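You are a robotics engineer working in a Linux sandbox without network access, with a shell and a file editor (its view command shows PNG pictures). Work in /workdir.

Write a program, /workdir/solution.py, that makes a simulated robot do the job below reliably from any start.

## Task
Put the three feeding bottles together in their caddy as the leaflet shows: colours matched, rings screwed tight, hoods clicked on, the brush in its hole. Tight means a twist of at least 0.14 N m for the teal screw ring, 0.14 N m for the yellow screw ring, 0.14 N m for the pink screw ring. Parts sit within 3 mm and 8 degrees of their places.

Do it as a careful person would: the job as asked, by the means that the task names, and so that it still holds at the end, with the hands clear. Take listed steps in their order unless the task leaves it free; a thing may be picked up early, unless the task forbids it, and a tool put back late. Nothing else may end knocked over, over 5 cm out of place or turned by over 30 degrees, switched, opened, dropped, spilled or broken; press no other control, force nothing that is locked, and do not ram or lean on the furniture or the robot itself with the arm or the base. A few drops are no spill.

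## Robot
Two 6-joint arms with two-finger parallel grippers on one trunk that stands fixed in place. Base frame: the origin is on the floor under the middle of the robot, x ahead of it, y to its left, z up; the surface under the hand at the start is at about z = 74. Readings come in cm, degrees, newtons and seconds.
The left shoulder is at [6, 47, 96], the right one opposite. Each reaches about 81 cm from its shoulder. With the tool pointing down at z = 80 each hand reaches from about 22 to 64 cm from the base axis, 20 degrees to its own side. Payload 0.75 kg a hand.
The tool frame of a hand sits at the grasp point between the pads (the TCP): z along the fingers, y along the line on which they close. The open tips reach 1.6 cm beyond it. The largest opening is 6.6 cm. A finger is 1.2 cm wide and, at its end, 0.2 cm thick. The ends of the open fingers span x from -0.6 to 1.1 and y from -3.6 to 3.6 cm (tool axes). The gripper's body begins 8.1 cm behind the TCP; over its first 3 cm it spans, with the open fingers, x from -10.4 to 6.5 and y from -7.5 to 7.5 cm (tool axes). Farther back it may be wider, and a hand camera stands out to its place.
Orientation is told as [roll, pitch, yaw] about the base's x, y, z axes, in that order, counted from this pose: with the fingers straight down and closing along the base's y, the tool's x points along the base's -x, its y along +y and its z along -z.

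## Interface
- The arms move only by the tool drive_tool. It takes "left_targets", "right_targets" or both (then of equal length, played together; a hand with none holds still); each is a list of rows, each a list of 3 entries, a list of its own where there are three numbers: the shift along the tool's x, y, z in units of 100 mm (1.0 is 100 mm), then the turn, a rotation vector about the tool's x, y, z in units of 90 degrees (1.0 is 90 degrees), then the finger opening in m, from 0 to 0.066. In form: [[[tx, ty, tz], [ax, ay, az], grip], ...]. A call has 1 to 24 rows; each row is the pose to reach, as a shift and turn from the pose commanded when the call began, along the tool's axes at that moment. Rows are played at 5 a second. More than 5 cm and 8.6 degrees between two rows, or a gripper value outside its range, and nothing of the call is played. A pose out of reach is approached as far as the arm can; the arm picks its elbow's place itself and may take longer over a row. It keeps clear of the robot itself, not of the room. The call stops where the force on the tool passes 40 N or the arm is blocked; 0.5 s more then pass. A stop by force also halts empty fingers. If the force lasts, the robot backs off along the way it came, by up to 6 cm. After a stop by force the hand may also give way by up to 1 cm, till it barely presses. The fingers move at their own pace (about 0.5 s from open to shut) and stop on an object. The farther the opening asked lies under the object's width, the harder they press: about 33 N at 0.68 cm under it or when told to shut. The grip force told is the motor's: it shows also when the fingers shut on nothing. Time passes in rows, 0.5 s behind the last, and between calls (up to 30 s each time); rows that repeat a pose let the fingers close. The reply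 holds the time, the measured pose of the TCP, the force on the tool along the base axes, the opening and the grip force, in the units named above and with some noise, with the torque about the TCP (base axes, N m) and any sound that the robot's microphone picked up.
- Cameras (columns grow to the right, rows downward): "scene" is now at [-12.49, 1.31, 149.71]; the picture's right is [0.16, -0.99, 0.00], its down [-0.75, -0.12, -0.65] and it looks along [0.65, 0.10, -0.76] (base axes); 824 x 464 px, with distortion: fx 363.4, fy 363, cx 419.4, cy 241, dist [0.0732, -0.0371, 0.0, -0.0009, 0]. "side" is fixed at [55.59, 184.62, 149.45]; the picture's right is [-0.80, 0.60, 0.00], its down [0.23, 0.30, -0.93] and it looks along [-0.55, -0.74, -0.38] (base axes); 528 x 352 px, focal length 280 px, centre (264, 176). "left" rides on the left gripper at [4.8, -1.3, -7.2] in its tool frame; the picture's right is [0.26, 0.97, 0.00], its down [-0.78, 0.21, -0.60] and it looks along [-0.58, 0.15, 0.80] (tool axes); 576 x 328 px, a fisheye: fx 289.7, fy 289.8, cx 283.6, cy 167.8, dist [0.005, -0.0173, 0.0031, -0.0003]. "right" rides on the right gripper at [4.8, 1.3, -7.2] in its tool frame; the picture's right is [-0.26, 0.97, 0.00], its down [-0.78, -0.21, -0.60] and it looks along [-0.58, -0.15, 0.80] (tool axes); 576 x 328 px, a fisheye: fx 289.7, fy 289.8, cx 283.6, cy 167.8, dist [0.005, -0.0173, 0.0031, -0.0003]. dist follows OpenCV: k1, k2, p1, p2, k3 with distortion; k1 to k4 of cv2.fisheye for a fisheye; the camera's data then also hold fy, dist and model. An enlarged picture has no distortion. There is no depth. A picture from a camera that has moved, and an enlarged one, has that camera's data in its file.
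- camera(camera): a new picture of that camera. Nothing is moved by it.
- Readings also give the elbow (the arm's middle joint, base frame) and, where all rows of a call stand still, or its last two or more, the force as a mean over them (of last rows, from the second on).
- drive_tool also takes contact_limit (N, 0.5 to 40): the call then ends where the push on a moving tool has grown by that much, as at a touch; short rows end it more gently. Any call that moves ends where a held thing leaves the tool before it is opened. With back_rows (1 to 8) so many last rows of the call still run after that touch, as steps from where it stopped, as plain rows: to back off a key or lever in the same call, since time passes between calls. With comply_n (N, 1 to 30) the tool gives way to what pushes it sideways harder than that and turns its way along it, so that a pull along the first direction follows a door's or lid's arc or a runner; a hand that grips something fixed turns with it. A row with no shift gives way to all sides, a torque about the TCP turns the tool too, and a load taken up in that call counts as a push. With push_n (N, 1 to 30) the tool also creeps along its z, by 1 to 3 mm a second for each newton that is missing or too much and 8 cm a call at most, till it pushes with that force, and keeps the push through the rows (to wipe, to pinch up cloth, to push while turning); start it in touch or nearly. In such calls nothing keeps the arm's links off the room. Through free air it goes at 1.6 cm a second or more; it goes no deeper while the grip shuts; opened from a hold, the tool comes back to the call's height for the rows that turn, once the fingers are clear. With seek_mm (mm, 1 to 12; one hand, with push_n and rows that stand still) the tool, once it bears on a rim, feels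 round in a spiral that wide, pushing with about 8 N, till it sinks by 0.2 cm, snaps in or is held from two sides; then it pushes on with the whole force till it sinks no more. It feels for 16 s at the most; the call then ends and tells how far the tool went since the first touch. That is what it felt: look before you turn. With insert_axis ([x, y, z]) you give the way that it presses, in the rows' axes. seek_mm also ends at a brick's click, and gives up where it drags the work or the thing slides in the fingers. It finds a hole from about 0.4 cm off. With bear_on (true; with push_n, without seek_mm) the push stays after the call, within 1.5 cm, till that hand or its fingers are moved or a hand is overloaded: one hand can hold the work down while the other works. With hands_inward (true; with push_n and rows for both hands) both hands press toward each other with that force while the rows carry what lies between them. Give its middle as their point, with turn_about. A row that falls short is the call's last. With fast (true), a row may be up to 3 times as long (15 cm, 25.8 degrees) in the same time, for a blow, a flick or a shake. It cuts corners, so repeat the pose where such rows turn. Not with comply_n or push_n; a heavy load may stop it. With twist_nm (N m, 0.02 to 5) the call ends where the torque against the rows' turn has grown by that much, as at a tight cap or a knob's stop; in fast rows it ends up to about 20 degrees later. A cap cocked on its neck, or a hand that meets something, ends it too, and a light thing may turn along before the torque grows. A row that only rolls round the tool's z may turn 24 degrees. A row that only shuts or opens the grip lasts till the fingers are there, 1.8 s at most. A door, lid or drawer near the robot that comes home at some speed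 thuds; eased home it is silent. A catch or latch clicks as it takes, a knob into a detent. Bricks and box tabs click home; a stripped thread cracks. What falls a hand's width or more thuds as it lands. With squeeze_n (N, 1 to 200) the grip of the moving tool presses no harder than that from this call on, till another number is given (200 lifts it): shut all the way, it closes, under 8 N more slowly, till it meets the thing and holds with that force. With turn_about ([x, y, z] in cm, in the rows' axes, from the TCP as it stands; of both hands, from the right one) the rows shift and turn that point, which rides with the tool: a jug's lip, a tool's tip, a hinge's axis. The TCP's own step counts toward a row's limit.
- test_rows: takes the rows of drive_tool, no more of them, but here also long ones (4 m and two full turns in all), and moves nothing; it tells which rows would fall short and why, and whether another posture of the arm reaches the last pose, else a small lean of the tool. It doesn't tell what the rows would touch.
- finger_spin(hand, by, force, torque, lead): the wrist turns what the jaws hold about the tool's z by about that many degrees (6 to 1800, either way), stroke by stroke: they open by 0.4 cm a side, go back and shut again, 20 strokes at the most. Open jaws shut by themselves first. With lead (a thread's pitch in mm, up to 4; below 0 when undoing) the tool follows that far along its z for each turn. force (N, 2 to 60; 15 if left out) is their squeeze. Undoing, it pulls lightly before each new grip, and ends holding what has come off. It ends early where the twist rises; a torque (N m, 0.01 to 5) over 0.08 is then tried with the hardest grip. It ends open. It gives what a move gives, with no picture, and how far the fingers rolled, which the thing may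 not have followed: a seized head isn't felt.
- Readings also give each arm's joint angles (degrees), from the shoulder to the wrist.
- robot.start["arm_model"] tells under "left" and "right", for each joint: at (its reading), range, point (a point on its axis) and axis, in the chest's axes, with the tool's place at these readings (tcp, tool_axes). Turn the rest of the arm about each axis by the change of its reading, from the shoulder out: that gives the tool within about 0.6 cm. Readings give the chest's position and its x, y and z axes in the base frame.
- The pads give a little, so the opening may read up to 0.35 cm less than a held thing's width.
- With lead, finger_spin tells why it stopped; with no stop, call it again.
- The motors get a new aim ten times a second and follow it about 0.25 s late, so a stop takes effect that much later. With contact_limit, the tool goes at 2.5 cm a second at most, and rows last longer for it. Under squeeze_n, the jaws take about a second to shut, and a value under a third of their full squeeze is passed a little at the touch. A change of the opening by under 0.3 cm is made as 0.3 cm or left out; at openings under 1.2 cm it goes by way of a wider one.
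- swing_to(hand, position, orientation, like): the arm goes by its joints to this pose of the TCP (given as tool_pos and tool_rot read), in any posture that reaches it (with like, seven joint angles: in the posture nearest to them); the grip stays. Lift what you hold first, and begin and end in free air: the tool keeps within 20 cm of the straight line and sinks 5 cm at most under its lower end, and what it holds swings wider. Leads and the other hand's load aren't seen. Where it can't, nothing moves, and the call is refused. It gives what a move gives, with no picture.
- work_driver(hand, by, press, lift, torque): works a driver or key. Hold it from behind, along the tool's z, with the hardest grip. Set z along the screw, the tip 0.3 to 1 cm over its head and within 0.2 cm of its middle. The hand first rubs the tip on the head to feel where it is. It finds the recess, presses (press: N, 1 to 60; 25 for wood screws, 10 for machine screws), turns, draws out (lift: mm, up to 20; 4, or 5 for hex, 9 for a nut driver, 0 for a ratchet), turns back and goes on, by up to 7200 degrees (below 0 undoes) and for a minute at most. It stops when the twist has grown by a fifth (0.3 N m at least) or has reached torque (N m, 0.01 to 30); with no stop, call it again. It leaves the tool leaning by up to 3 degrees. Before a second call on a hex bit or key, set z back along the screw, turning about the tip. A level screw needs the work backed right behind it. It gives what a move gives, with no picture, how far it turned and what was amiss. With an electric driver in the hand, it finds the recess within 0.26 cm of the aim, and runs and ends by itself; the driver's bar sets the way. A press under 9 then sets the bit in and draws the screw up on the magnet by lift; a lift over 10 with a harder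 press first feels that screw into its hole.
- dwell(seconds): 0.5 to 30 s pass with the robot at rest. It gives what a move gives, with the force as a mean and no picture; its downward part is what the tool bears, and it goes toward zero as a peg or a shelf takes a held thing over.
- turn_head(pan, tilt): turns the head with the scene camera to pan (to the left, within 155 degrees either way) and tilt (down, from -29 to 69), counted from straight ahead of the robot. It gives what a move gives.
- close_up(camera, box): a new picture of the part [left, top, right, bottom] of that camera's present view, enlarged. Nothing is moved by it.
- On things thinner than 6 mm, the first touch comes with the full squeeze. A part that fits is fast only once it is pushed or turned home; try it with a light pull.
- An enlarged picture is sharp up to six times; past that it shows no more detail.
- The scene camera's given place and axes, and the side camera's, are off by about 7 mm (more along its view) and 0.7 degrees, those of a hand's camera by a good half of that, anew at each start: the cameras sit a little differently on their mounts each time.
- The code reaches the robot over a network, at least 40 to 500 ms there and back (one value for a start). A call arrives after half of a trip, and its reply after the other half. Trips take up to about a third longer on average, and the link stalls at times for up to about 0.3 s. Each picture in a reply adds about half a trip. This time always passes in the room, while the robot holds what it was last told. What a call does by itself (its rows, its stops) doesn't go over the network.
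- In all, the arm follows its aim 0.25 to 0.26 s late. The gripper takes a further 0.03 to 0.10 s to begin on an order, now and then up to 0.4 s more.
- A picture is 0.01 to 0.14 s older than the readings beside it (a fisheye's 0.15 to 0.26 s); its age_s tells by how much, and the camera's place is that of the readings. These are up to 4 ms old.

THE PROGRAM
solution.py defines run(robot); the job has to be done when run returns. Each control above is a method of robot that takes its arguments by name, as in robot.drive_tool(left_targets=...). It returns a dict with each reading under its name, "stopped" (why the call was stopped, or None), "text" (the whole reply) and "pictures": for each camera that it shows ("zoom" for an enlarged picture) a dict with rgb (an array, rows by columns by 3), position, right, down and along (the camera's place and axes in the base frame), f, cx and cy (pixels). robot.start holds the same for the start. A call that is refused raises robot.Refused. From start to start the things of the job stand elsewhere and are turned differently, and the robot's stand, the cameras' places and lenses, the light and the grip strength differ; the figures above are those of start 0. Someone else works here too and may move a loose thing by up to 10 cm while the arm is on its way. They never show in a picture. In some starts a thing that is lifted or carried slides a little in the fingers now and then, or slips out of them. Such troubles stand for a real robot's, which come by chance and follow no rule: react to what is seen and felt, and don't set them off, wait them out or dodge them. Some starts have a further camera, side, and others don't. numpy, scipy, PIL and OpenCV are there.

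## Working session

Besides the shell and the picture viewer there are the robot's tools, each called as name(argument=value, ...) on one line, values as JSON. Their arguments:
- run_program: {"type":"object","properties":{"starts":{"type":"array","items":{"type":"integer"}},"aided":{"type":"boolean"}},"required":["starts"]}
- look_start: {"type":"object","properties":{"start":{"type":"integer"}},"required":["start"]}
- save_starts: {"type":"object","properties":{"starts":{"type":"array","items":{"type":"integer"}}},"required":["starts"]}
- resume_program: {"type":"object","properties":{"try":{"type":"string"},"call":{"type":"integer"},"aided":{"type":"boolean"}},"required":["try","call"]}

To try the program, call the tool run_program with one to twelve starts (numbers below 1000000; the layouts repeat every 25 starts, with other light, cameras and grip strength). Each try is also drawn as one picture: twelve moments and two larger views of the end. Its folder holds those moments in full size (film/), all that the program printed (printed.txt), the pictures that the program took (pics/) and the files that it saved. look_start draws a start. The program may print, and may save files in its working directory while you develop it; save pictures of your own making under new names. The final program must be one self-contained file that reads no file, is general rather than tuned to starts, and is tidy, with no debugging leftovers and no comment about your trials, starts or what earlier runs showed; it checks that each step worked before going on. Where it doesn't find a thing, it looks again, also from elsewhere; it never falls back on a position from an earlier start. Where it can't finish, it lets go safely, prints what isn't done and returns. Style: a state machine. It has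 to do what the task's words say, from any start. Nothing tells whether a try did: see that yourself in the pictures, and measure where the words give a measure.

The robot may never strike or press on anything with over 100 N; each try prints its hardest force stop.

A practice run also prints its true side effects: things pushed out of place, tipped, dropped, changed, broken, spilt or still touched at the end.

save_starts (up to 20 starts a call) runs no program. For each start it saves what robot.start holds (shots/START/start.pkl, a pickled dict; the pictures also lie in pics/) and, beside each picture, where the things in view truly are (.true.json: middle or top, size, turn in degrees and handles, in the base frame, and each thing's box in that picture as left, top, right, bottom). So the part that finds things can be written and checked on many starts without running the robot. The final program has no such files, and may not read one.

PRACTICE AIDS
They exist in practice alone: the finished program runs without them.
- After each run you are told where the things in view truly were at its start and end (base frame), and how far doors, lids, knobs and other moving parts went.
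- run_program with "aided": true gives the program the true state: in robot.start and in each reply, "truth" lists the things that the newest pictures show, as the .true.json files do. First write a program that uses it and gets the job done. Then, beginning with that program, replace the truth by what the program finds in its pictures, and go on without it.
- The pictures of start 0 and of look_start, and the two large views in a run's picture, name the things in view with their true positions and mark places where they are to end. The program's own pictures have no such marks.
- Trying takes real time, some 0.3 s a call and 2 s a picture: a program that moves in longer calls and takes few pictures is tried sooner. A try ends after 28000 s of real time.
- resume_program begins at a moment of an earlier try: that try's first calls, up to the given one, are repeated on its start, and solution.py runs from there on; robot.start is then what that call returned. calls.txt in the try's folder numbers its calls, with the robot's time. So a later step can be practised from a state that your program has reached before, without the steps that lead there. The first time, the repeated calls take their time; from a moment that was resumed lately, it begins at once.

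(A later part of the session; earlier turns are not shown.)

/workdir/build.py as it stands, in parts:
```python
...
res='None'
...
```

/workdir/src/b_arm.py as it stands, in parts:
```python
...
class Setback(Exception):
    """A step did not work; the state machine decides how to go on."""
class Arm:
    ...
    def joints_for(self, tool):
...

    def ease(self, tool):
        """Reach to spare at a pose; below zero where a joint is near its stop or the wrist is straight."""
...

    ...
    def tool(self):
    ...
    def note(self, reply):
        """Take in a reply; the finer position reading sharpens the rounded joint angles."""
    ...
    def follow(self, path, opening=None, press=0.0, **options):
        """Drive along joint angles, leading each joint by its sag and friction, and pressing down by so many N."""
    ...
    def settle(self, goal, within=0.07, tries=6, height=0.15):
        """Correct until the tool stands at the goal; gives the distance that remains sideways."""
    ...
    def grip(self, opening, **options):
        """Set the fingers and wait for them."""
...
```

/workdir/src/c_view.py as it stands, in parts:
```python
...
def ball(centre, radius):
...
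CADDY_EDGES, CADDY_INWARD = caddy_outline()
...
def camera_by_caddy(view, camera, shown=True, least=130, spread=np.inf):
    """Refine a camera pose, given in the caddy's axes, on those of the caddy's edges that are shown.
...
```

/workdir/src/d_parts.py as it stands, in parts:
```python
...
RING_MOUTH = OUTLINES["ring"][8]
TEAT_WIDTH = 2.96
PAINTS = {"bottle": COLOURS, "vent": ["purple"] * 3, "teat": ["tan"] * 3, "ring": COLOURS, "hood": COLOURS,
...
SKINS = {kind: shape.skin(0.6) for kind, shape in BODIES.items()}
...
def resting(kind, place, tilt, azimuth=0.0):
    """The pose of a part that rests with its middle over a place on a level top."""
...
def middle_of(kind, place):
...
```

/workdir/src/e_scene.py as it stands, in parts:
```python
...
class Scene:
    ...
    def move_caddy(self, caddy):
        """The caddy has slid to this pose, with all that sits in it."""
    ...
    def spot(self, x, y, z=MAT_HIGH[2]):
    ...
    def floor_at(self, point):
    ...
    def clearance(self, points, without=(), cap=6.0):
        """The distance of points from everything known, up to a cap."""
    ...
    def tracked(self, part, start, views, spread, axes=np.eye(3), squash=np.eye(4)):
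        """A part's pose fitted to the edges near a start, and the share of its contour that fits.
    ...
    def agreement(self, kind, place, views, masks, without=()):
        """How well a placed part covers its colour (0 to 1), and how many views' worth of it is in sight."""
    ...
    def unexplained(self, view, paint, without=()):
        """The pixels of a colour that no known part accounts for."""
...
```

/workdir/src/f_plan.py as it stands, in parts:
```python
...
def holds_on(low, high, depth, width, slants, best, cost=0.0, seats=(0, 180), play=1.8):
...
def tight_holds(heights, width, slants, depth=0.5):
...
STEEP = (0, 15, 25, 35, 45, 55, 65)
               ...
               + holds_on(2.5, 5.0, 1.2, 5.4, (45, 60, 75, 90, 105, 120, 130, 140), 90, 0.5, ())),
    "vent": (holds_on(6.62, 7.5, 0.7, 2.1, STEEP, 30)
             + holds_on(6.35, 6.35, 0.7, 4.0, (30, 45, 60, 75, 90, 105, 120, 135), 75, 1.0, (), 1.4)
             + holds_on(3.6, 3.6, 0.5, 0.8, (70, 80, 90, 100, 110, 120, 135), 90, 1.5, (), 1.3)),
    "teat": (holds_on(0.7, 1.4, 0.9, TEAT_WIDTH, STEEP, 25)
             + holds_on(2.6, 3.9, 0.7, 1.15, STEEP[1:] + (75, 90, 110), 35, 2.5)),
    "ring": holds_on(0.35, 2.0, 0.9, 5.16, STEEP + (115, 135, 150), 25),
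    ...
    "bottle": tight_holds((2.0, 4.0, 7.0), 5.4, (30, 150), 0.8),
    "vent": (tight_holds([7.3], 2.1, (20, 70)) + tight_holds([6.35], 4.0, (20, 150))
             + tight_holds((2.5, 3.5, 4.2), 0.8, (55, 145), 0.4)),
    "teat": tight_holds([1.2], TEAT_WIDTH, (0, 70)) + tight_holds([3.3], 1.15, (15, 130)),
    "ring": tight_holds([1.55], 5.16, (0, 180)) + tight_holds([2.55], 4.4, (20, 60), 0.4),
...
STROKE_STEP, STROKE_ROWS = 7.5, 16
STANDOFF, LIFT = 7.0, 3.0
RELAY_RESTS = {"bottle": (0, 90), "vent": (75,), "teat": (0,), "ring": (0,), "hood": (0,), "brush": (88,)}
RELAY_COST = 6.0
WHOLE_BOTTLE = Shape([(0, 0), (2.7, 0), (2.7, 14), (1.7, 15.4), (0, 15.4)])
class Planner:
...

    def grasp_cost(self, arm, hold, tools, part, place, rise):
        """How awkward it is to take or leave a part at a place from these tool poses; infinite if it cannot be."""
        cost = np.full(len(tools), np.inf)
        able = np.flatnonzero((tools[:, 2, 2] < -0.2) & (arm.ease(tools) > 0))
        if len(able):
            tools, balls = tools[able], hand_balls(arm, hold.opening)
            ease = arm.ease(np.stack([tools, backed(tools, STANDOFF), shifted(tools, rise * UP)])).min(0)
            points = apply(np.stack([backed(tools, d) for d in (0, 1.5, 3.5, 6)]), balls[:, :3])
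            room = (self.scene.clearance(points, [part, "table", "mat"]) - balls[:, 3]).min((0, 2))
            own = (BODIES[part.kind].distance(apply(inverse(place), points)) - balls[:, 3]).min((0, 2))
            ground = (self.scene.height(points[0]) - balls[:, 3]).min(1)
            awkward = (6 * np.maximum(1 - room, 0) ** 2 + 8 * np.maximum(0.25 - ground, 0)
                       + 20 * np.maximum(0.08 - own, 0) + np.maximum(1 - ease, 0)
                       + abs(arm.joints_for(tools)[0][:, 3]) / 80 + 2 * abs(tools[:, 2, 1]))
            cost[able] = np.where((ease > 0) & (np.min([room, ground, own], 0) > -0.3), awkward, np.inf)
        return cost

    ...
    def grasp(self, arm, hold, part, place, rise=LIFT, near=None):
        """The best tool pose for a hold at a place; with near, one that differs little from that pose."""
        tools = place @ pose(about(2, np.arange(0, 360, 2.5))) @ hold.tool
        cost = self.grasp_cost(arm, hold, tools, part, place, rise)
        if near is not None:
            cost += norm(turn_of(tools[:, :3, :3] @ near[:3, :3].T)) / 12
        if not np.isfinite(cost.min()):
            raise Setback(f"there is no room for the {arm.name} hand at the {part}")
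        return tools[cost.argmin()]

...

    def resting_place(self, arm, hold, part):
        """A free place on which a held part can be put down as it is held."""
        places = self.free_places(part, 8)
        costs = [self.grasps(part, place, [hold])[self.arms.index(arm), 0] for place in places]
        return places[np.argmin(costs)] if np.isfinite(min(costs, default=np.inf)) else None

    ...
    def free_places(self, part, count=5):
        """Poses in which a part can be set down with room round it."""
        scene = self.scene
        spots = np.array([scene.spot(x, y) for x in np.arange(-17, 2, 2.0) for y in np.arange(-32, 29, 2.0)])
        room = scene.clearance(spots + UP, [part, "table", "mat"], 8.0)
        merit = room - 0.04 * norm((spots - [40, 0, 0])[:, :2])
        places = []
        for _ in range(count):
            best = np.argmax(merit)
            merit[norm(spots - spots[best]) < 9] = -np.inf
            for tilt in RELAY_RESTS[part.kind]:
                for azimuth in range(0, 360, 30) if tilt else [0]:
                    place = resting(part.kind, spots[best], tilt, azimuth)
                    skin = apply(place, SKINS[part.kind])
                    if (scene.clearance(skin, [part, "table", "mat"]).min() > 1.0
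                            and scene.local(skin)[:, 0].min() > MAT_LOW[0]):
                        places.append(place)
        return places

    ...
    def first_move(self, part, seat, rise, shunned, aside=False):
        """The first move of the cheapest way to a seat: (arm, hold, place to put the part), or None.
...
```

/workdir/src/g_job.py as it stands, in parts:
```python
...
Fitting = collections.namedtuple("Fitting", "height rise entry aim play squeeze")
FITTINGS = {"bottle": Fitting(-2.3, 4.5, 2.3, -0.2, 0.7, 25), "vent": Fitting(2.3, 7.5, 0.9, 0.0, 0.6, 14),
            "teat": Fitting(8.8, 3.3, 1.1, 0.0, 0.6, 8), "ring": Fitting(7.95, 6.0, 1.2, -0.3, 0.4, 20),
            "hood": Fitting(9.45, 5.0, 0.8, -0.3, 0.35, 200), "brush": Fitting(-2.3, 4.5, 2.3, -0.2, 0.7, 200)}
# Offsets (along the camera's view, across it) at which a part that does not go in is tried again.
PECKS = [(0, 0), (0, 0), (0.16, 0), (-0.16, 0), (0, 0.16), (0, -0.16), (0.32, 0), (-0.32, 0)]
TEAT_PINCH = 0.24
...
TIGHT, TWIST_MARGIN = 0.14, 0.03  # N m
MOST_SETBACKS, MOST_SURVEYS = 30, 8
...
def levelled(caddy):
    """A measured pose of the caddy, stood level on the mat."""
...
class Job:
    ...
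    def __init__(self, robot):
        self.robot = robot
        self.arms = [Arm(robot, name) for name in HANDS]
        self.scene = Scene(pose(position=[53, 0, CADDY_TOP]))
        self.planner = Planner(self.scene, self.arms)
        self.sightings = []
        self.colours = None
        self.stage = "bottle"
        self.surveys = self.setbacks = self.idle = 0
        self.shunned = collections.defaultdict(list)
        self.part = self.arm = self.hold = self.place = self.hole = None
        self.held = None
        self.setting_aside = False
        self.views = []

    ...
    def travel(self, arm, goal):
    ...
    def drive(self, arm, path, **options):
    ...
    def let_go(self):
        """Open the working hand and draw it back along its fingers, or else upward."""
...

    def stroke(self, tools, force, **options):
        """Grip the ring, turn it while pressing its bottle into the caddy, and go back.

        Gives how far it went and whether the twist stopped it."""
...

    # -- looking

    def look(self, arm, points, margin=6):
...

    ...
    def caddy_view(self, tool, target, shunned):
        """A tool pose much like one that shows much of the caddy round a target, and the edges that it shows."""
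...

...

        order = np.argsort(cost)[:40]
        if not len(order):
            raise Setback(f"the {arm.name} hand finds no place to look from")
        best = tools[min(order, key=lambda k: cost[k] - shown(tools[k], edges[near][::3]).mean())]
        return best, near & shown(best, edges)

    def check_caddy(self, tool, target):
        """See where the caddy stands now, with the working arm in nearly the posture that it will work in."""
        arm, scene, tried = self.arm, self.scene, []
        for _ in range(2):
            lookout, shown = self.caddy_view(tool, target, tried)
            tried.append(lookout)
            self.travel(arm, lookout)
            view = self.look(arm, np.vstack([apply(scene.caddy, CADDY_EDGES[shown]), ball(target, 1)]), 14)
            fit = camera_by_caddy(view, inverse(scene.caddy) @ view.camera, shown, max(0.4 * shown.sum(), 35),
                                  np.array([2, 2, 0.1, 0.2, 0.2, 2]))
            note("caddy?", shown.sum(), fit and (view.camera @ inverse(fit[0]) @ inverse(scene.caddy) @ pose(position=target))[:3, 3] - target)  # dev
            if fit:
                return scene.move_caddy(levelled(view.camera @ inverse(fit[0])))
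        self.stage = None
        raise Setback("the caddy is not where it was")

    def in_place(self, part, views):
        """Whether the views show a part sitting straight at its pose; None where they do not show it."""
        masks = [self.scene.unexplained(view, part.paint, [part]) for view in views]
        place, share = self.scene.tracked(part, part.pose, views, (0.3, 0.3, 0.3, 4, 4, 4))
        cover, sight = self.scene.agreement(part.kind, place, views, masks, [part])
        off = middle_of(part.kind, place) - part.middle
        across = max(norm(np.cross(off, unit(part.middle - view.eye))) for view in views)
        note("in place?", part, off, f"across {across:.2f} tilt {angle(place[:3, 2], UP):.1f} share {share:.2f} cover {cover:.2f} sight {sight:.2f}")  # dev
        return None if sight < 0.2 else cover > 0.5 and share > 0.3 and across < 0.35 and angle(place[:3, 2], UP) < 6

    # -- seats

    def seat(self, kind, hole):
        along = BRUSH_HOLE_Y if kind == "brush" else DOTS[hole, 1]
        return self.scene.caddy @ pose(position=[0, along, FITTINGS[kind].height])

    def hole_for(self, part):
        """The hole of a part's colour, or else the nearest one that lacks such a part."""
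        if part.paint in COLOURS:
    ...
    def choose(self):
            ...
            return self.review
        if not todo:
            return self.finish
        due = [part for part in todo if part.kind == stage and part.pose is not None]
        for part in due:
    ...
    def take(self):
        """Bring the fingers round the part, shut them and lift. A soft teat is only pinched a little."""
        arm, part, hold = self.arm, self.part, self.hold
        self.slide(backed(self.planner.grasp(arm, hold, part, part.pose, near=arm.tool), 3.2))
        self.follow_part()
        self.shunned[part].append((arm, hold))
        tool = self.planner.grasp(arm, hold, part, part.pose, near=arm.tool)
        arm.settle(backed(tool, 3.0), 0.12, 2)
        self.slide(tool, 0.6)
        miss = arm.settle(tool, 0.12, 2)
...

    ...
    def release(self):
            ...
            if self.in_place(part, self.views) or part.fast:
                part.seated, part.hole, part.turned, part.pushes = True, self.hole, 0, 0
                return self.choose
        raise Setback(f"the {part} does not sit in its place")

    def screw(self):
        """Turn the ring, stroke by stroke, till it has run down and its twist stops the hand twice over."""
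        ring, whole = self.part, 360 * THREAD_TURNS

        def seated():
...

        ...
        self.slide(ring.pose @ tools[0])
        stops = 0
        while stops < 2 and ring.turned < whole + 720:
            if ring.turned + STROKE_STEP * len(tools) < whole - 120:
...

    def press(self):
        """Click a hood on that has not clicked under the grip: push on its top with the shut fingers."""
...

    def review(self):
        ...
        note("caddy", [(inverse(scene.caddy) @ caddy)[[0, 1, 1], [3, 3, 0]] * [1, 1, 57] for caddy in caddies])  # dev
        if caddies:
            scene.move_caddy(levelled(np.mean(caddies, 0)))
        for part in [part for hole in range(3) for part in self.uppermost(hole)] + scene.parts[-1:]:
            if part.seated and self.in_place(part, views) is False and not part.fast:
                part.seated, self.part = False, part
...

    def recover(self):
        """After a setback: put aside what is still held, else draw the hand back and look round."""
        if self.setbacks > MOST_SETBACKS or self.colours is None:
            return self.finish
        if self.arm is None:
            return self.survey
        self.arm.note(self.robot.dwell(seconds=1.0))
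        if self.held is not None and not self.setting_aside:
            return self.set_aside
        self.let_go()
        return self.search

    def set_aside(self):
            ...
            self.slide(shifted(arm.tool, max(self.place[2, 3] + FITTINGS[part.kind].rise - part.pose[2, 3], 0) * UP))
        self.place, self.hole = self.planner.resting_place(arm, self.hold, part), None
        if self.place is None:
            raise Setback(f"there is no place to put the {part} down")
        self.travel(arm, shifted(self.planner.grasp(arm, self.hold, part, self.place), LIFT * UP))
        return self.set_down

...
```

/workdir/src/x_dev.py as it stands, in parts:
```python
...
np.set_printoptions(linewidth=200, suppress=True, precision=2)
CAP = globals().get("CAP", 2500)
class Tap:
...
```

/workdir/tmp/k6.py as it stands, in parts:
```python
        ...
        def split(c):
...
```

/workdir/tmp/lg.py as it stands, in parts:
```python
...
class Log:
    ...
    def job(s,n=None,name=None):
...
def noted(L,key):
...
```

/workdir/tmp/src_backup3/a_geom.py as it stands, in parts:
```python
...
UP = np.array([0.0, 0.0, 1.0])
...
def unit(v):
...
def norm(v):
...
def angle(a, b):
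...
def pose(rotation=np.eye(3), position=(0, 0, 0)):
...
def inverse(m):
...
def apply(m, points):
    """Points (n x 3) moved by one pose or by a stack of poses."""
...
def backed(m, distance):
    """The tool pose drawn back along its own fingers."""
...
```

```bash
cd /workdir && cp -r src tmp/src_backup4 && python3 - <<'E'
import re
def sub(f,a,b,cnt=1):
    s=open(f).read();assert s.count(a)>=1,(f,a);open(f,'w').write(s.replace(a,b) if cnt==0 else s.replace(a,b,cnt))
P='src/f_plan.py';J='src/g_job.py'
sub(P,'''    "vent": (holds_on(6.62, 7.5, 0.7, 2.1, STEEP, 30)
''','''    "vent": (holds_on(6.56, 7.5, 0.7, VENT_CAP, STEEP, 25, play=1.1)
''')
sub(P,'''             + holds_on(2.6, 3.9, 0.7, 1.15, STEEP[1:] + (75, 90, 110), 35, 2.5)),''',
'''             + holds_on(0.15, 0.15, 0.7, 4.04, (60, 75, 90, 105, 120, 135), 100, 2.0, (), 1.4)),''')
sub(P,'''    "vent": (tight_holds([7.3], 2.1, (20, 70))''','''    "vent": (tight_holds([7.3], VENT_CAP, (20, 70))''')
sub(P,'''    "teat": tight_holds([1.2], TEAT_WIDTH, (0, 70)) + tight_holds([3.3], 1.15, (15, 130)),''',
'''    "teat": tight_holds([1.2], TEAT_WIDTH, (0, 70)) + tight_holds([0.15], 4.04, (40, 170)),''')
sub(P,'''RELAY_RESTS = {"bottle": (0, 90), "vent": (75,), "teat": (0,), "ring": (0,), "hood": (0,), "brush": (88,)}
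''','''# The tilts at which a part may be set down on its way; the second, for a part that is not upright now.
RELAY_RESTS = {"bottle": (0, 90), "vent": (75,), "teat": (0, 113), "ring": (0, 90), "hood": (0, 90), "brush": (88,)}
''')
sub(P,'''        places = []
        for _ in range(count):''','''        places, upright = [], part.pose[2, 2] > 0.7 and part.kind != "bottle"
        for _ in range(count):''')
sub(P,'''            for tilt in RELAY_RESTS[part.kind]:''','''            for tilt in RELAY_RESTS[part.kind][:1 if upright else 2]:''')
sub('src/d_parts.py','TEAT_WIDTH = 2.96','TEAT_WIDTH, VENT_CAP = 2.96, 2.1')
# planning keeps more room than carrying out needs
sub(P,'''    def grasp_cost(self, arm, hold, tools, part, place, rise):
        """How awkward it is to take or leave a part at a place from these tool poses; infinite if it cannot be."""
        cost = np.full(len(tools), np.inf)
        able = np.flatnonzero((tools[:, 2, 2] < -0.2) & (arm.ease(tools) > 0))''','''    def grasp_cost(self, arm, hold, tools, part, place, rise, leeway=0.0):
        """How awkward it is to take or leave a part at a place from these tool poses; infinite if it cannot be."""
        cost = np.full(len(tools), np.inf)
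        able = np.flatnonzero((tools[:, 2, 2] < leeway - 0.2) & (arm.ease(tools) > -3 * leeway))''')
sub(P,'''            cost[able] = np.where((ease > 0) & (np.min([room, ground, own], 0) > -0.3), awkward, np.inf)''',
'''            possible = (ease > -3 * leeway) & (np.min([room, ground, own], 0) > -0.25 - leeway)
            cost[able] = np.where(possible, awkward, np.inf)''')
sub(P,'''        cost = self.grasp_cost(arm, hold, tools, part, place, rise)
        if near''','''        cost = self.grasp_cost(arm, hold, tools, part, place, rise, 0.15)
        if near''')
sub(P,'''    def resting_place(self, arm, hold, part):
        """A free place on which a held part can be put down as it is held."""
        places = self.free_places(part, 8)
''','''    def resting_place(self, arm, hold, part, origin):
        """A free place on which a held part can be put down as it is held, or else the one it came from."""
        places = self.free_places(part, 8)
''')
sub(P,'''        return places[np.argmin(costs)] if np.isfinite(min(costs, default=np.inf)) else None''','''        return places[np.argmin(costs)] if np.isfinite(min(costs, default=np.inf)) else origin''')

sub(J,'"teat": Fitting(8.8, 3.3, 1.1, 0.0, 0.6, 8)','"teat": Fitting(8.8, 3.3, 1.1, 0.0, 0.6, 200)')
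sub(J,'PECKS = [(0, 0), (0, 0), (0.16, 0), (-0.16, 0), (0, 0.16), (0, -0.16), (0.32, 0), (-0.32, 0)]',
'''PECKS = [(0.05, 0), (0.15, 0.12), (0.15, -0.12), (-0.08, 0.12), (-0.08, -0.12), (0.05, 0), (0.3, 0), (0.05, 0.28),
         (0.05, -0.28), (-0.24, 0)]''')
sub(J,'self.part = self.arm = self.hold = self.place = self.hole = None','self.part = self.arm = self.hold = self.origin = self.place = self.hole = None')
sub(J,'''        tool = self.planner.grasp(arm, hold, part, part.pose, near=arm.tool)
        arm.settle(backed(tool, 3.0), 0.12, 2)
''','''        tool, self.origin = self.planner.grasp(arm, hold, part, part.pose, near=arm.tool), part.pose
        if hold.width == VENT_CAP:
            arm.grip(hold.opening)
        arm.settle(backed(tool, 3.0), 0.12, 2)
''')
sub(J,'''        """Bring the fingers round the part, shut them and lift. A soft teat is only pinched a little."""''',
'''        """Bring the fingers round the part, shut them and lift.

        They come to a vent's cap too narrow to catch on its flange, and pinch a soft teat only a little."""''')
sub(J,'''        self.place, self.hole = self.planner.resting_place(arm, self.hold, part), None
        if self.place is None:
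            raise Setback(f"there is no place to put the {part} down")
''','''        self.place, self.hole = self.planner.resting_place(arm, self.hold, part, self.origin), None
''')
sub(J,'''        if self.setbacks > MOST_SETBACKS or self.colours is None:
            return self.finish
        if self.arm is None:
            return self.survey
        self.arm.note(self.robot.dwell(seconds=1.0))
        if self.held is not None and not self.setting_aside:
            return self.set_aside
        self.let_go()
        return self.search
''','''        if self.setbacks > MOST_SETBACKS + 3 or self.colours is None:
            return self.finish
        if self.arm is None:
            return self.survey
        self.arm.note(self.robot.dwell(seconds=1.0))
        if self.held is not None and not self.setting_aside:
            return self.set_aside
        self.let_go()
        return self.search
''')
sub(J,'''        if not todo:
            return self.finish
''','''        if not todo or self.setbacks > MOST_SETBACKS:
            return self.finish
''')
# caddy check
s=open(J).read();a=s.index('    def check_caddy');b=s.index('    # -- seats')
s=s[:a]+'''    def check_caddy(self, tool, target):
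        """See where the caddy stands now, with the working arm in nearly the posture that it will work in.

        Where the held part hides the caddy from there, its place at the last review stands."""
        arm, scene, tried = self.arm, self.scene, []
        for _ in range(2):
            lookout, shown = self.caddy_view(tool, target, tried)
            if shown.sum() < 55:
                return None
            tried.append(lookout)
            self.travel(arm, lookout)
            view = self.look(arm, np.vstack([apply(scene.caddy, CADDY_EDGES[shown]), ball(target, 1)]), 14)
            fit = camera_by_caddy(view, inverse(scene.caddy) @ view.camera, shown, max(0.4 * shown.sum(), 35),
                                  np.array([2, 2, 0.1, 0.2, 0.2, 2]))
            note("caddy?", shown.sum(), fit and (view.camera @ inverse(fit[0]) @ inverse(scene.caddy) @ pose(position=target))[:3, 3] - target)  # dev
            if fit:
                return scene.move_caddy(levelled(view.camera @ inverse(fit[0])))
        if not self.reviewed:
            self.stage = None
            raise Setback("the caddy is not where it was")
        return None

    def in_place(self, part, views, slack=1.0):
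        """Whether the views show a part sitting straight at its pose; None where they do not show it."""
        masks = [self.scene.unexplained(view, part.paint, [part]) for view in views]
        place, share = self.scene.tracked(part, part.pose, views, (0.3, 0.3, 0.3, 4, 4, 4))
        cover, sight = self.scene.agreement(part.kind, place, views, masks, [part])
        off = middle_of(part.kind, place) - part.middle
        across = max(norm(np.cross(off, unit(part.middle - view.eye))) for view in views)
        note("in place?", part, off, f"across {across:.2f} tilt {angle(place[:3, 2], UP):.1f} share {share:.2f} cover {cover:.2f} sight {sight:.2f}")  # dev
        straight = across < 0.38 * slack and angle(place[:3, 2], UP) < 6 * slack
        return None if sight < 0.2 else bool(straight and cover > 0.5 and share > 0.27 / slack ** 2)

'''+s[b:]
open(J,'w').write(s)
sub(J,'self.in_place(part, views) is False','self.in_place(part, views, 1.4) is False')
sub(J,'''        if caddies:
            scene.move_caddy(levelled(np.mean(caddies, 0)))
''','''        self.reviewed = bool(caddies)
        if caddies:
            scene.move_caddy(levelled(np.mean(caddies, 0)))
''')
sub(J,'self.setting_aside = False\n        self.views','self.setting_aside = self.reviewed = False\n        self.views')
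sub(J,'''                part.seated, part.hole, part.turned, part.pushes = True, self.hole, 0, 0
''','''                part.seated, part.hole, part.turned, part.pushes = True, self.hole, 0, 0
                self.reviewed = False
''')
sub(J,'''        if not len(order):
            raise Setback(f"the {arm.name} hand finds no place to look from")
''','''        if not len(order):
            return tool, np.zeros(len(edges), bool)
''')
# screwing
s=open(J).read();a=s.index('        stops = 0\n');b=s.index('    def press(self)')
s=s[:a]+'''        loose, twists = [], [0.0, 0.0]
        while ring.turned < whole - 30 or min(twists[-2:]) < 0.7 * TIGHT or np.mean(twists[-2:]) < TIGHT:
            if len(loose + twists) > 26 or len(twists) > 12:
                ring.turned = min(ring.turned, whole)
                raise Setback(f"the {ring} does not come tight")
            reach = ring.pose @ tools[:max(int((whole + 30 - ring.turned) / STROKE_STEP), 6) + 1]
            if ring.turned + STROKE_STEP * len(tools) < whole - 100:
                turned, twist = self.stroke(reach, 11)
                loose.append(twist)
            else:
                turned, twist = self.stroke(reach, 21 if ring.turned < whole + 130 else 26, TIGHT + TWIST_MARGIN)
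                twists.append(min(twist - np.median(loose or [0.08]), 2 * TIGHT))
            ring.turned += max(turned, 15)
            ring.pose = seated()
        self.let_go()
        note("screwed", np.round(twists[2:], 2))  # dev
        if self.in_place(ring, [self.look(arm, ball(ring.middle, 5))], 1.4) is False:
            self.stage = None
            raise Setback(f"the {ring} does not sit straight")
        ring.fast = True
        return self.choose

'''+s[b:]
a=s.index('    def stroke(self');b=s.index('    # -- looking')
s=s[:a]+'''    def stroke(self, tools, force, limit=None):
        """Grip the ring, turn it while pressing its bottle into the caddy, and go back.

        Gives how far it went and the twist at the end; that is infinite where it has grown by the limit."""
        arm, path = self.arm, self.arm.joints_for(tools)[0]
        arm.settle(tools[0], 0.1, 3)
        if abs(arm.grip(0, squeeze_n=200) - self.hold.width) > 0.5:
            raise Setback(f"the fingers missed the {self.part}")
        self.drive(arm, [path[0]] * 4, press=np.linspace(force / 4, force, 4))
        stopped = arm.follow(path[1:], press=force, **({"twist_nm": limit} if limit else {}))
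        steps, twist = int(np.argmin(norm(path - arm.q))), arm.reply[arm.name + "_torque"][2]
        note("stroke", force, "turned", self.part.turned, "T", twist, "from", 0, "steps", steps, stopped, "F", arm.reply[arm.name + "_contact_force"], "off", arm.tool[:3, 3] - tools[steps][:3, 3], arm.heard)  # dev
        if not stopped:
            self.drive(arm, [path[-1]] * 3, press=np.linspace(0.7 * force, 1, 3))
        elif "twist" not in stopped and "torque" not in stopped:
            raise Setback(f"the {arm.name} arm was stopped: {stopped}")
        arm.grip(self.hold.opening)
        self.drive(arm, path[steps::-1])
        return steps * STROKE_STEP, np.inf if stopped else twist

'''+s[b:]
open(J,'w').write(s)
sub(J,'"""Turn the ring, stroke by stroke, till it has run down and its twist stops the hand twice over."""','"""Turn the ring, stroke by stroke, till it has run down and has borne the full twist twice over."""')
E
python3 build.py && python3 -c "import solution" && cat tmp/t27.py | head -30
```

```text
from lg import *
for st,n in ((0,1196),(2,941),(3,1188)):
    L=Log(18,st);j=L.job(n,'choose');sc=j.scene
    todo=[p for p in sc.parts if not p.done];print('==',st,[str(p) for p in todo])
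    for p in todo:
        if p.kind==todo[0].kind and p.pose is not None:
            print(p,p.middle,'local',sc.local(p.middle),'tilt',angle(p.pose[:3,2],UP),'axis',p.pose[:3,2],'shunned',[(a.name,h.slant) for a,h in j.shunned[p]])
            holds,c=j.planner.openings(p);print([(h.slant,h.roll,round(h.height,1),c[:,k].round(1).tolist()) for k,h in enumerate(holds) if np.isfinite(c[:,k].min())])
            seat=j.seat(p.kind,j.hole_for(p));c=j.planner.grasps(p,seat,HOLDS[p.kind],FITTINGS[p.kind].rise);print('seat',[(h.slant,h.roll,c[:,k].round(1).tolist()) for k,h in enumerate(HOLDS[p.kind]) if np.isfinite(c[:,k].min())])
            print('free',len(j.planner.free_places(p)))
    print([(str(p),p.middle.round(1).tolist(),int(angle(p.pose[:3,2],UP))) for p in sc.parts if p.pose is not None and not p.seated])
```

```bash
cd /workdir/tmp && export OMP_NUM_THREADS=1 OPENBLAS_NUM_THREADS=1; cat > t38.py <<'E'
from lg import *
import time
# planner after a drop: random rests round the caddy
kind=sys.argv[1];tilts=[int(x) for x in sys.argv[2].split(',')];N=int(sys.argv[3]);rng=np.random.default_rng(1)
for st in (37,38):
    L=Log(20,st)
    n=[n for n,w in noted(L,'move') if w.split()[2]==kind and w.split()[8]!='None'][1]
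    for k in range(N):
        j=L.job(n,'inspect');sc=j.scene;p=j.part;tilt=tilts[k%len(tilts)]
        while True:
            x,y=rng.uniform(-20,14),rng.uniform(-30,30);spot=sc.spot(x,y);spot[2]=sc.floor_at(spot);az=rng.uniform(0,360)
            p.pose=resting(kind,spot,tilt,az)
            if sc.clearance(apply(p.pose,SKINS[kind]),[p,'mat','table']).min()>.2: break
        seat=j.seat(kind,j.hole);out='';t0=time.time()
        for step in range(4):
            m=j.planner.first_move(p,seat,FITTINGS[kind].rise,[])
            if not m: out+=' NONE';break
            out+=f' {m[0].name[0]}{m[1].slant}{"r"*(m[1].roll>0)}w{m[1].width}'
            if m[2] is seat: break
            p.pose=m[2];out+=f'>t{angle(p.pose[:3,2],UP):.0f}'
        print(st,kind,f'{x:.0f} {y:.0f} t{tilt} az{az:.0f}',out,f'{time.time()-t0:.0f}s',flush=True)
E
(timeout 550 python3 t38.py teat 113 8 > o1.txt; ) & (timeout 550 python3 t38.py ring 180,90 6 > o2.txt) ; wait; cat o1.txt o2.txt
```

```text
37 teat -3 27 t113 az52  l65rw2.96 0s
37 teat 8 -5 t113 az198  NONE 4s
37 teat -19 15 t113 az194  l65rw2.96 0s
37 teat -9 17 t113 az109  l120rw4.04>t113 l65rw2.96 4s
37 teat -5 -22 t113 az145  r105w4.04>t113 r65rw2.96 4s
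37 teat -10 -1 t113 az353  l120w4.04>t113 l65rw2.96 3s
37 teat -2 -23 t113 az224  r65rw2.96 0s
37 teat -19 2 t113 az165  r65rw2.96 0s
38 teat -18 8 t113 az307  l120w4.04>t113 l55rw2.96 3s
38 teat 9 23 t113 az170  l80rw4.04>t113 l55rw2.96 4s
38 teat 13 -21 t113 az174  r75w4.04>t113 r65rw2.96 3s
38 teat 10 -5 t113 az212  NONE 3s
38 teat -19 10 t113 az331  l105w4.04>t113 l55rw2.96 3s
38 teat 8 23 t113 az238  l105w4.04>t113 l55rw2.96 3s
38 teat -12 16 t113 az76  l120w4.04>t113 l55rw2.96 3s
38 teat 8 -26 t113 az297  r105w4.04>t113 r65rw2.96 3s
37 ring -3 27 t180 az52  l135w5.16>t90 l45w5.16 3s
37 ring 12 -11 t90 az152  NONE 3s
37 ring 8 -5 t180 az198  NONE 3s
37 ring -19 15 t90 az194  l45rw5.16 0s
37 ring -9 17 t180 az109  l150w5.16>t90 l65w5.16 4s
37 ring -5 -22 t90 az145  r65rw5.16 0s
38 ring -10 -1 t180 az353  r135w5.16>t90 r45w5.16 2s
38 ring 13 13 t90 az195  NONE 3s
38 ring -11 -20 t180 az349  r150w5.16>t90 r45w5.16 2s
38 ring -2 -23 t90 az224  r45w5.16 0s
38 ring -19 2 t180 az165  r135w5.16>t90 r45w5.16 3s
38 ring 7 -19 t90 az289  r55w5.16 0s
```

```bash
cd /workdir && sed -i 's/globals().get("CAP", 2500)/globals().get("CAP", 3000)/' src/x_dev.py && python3 build.py
```

```text
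(no output)
```

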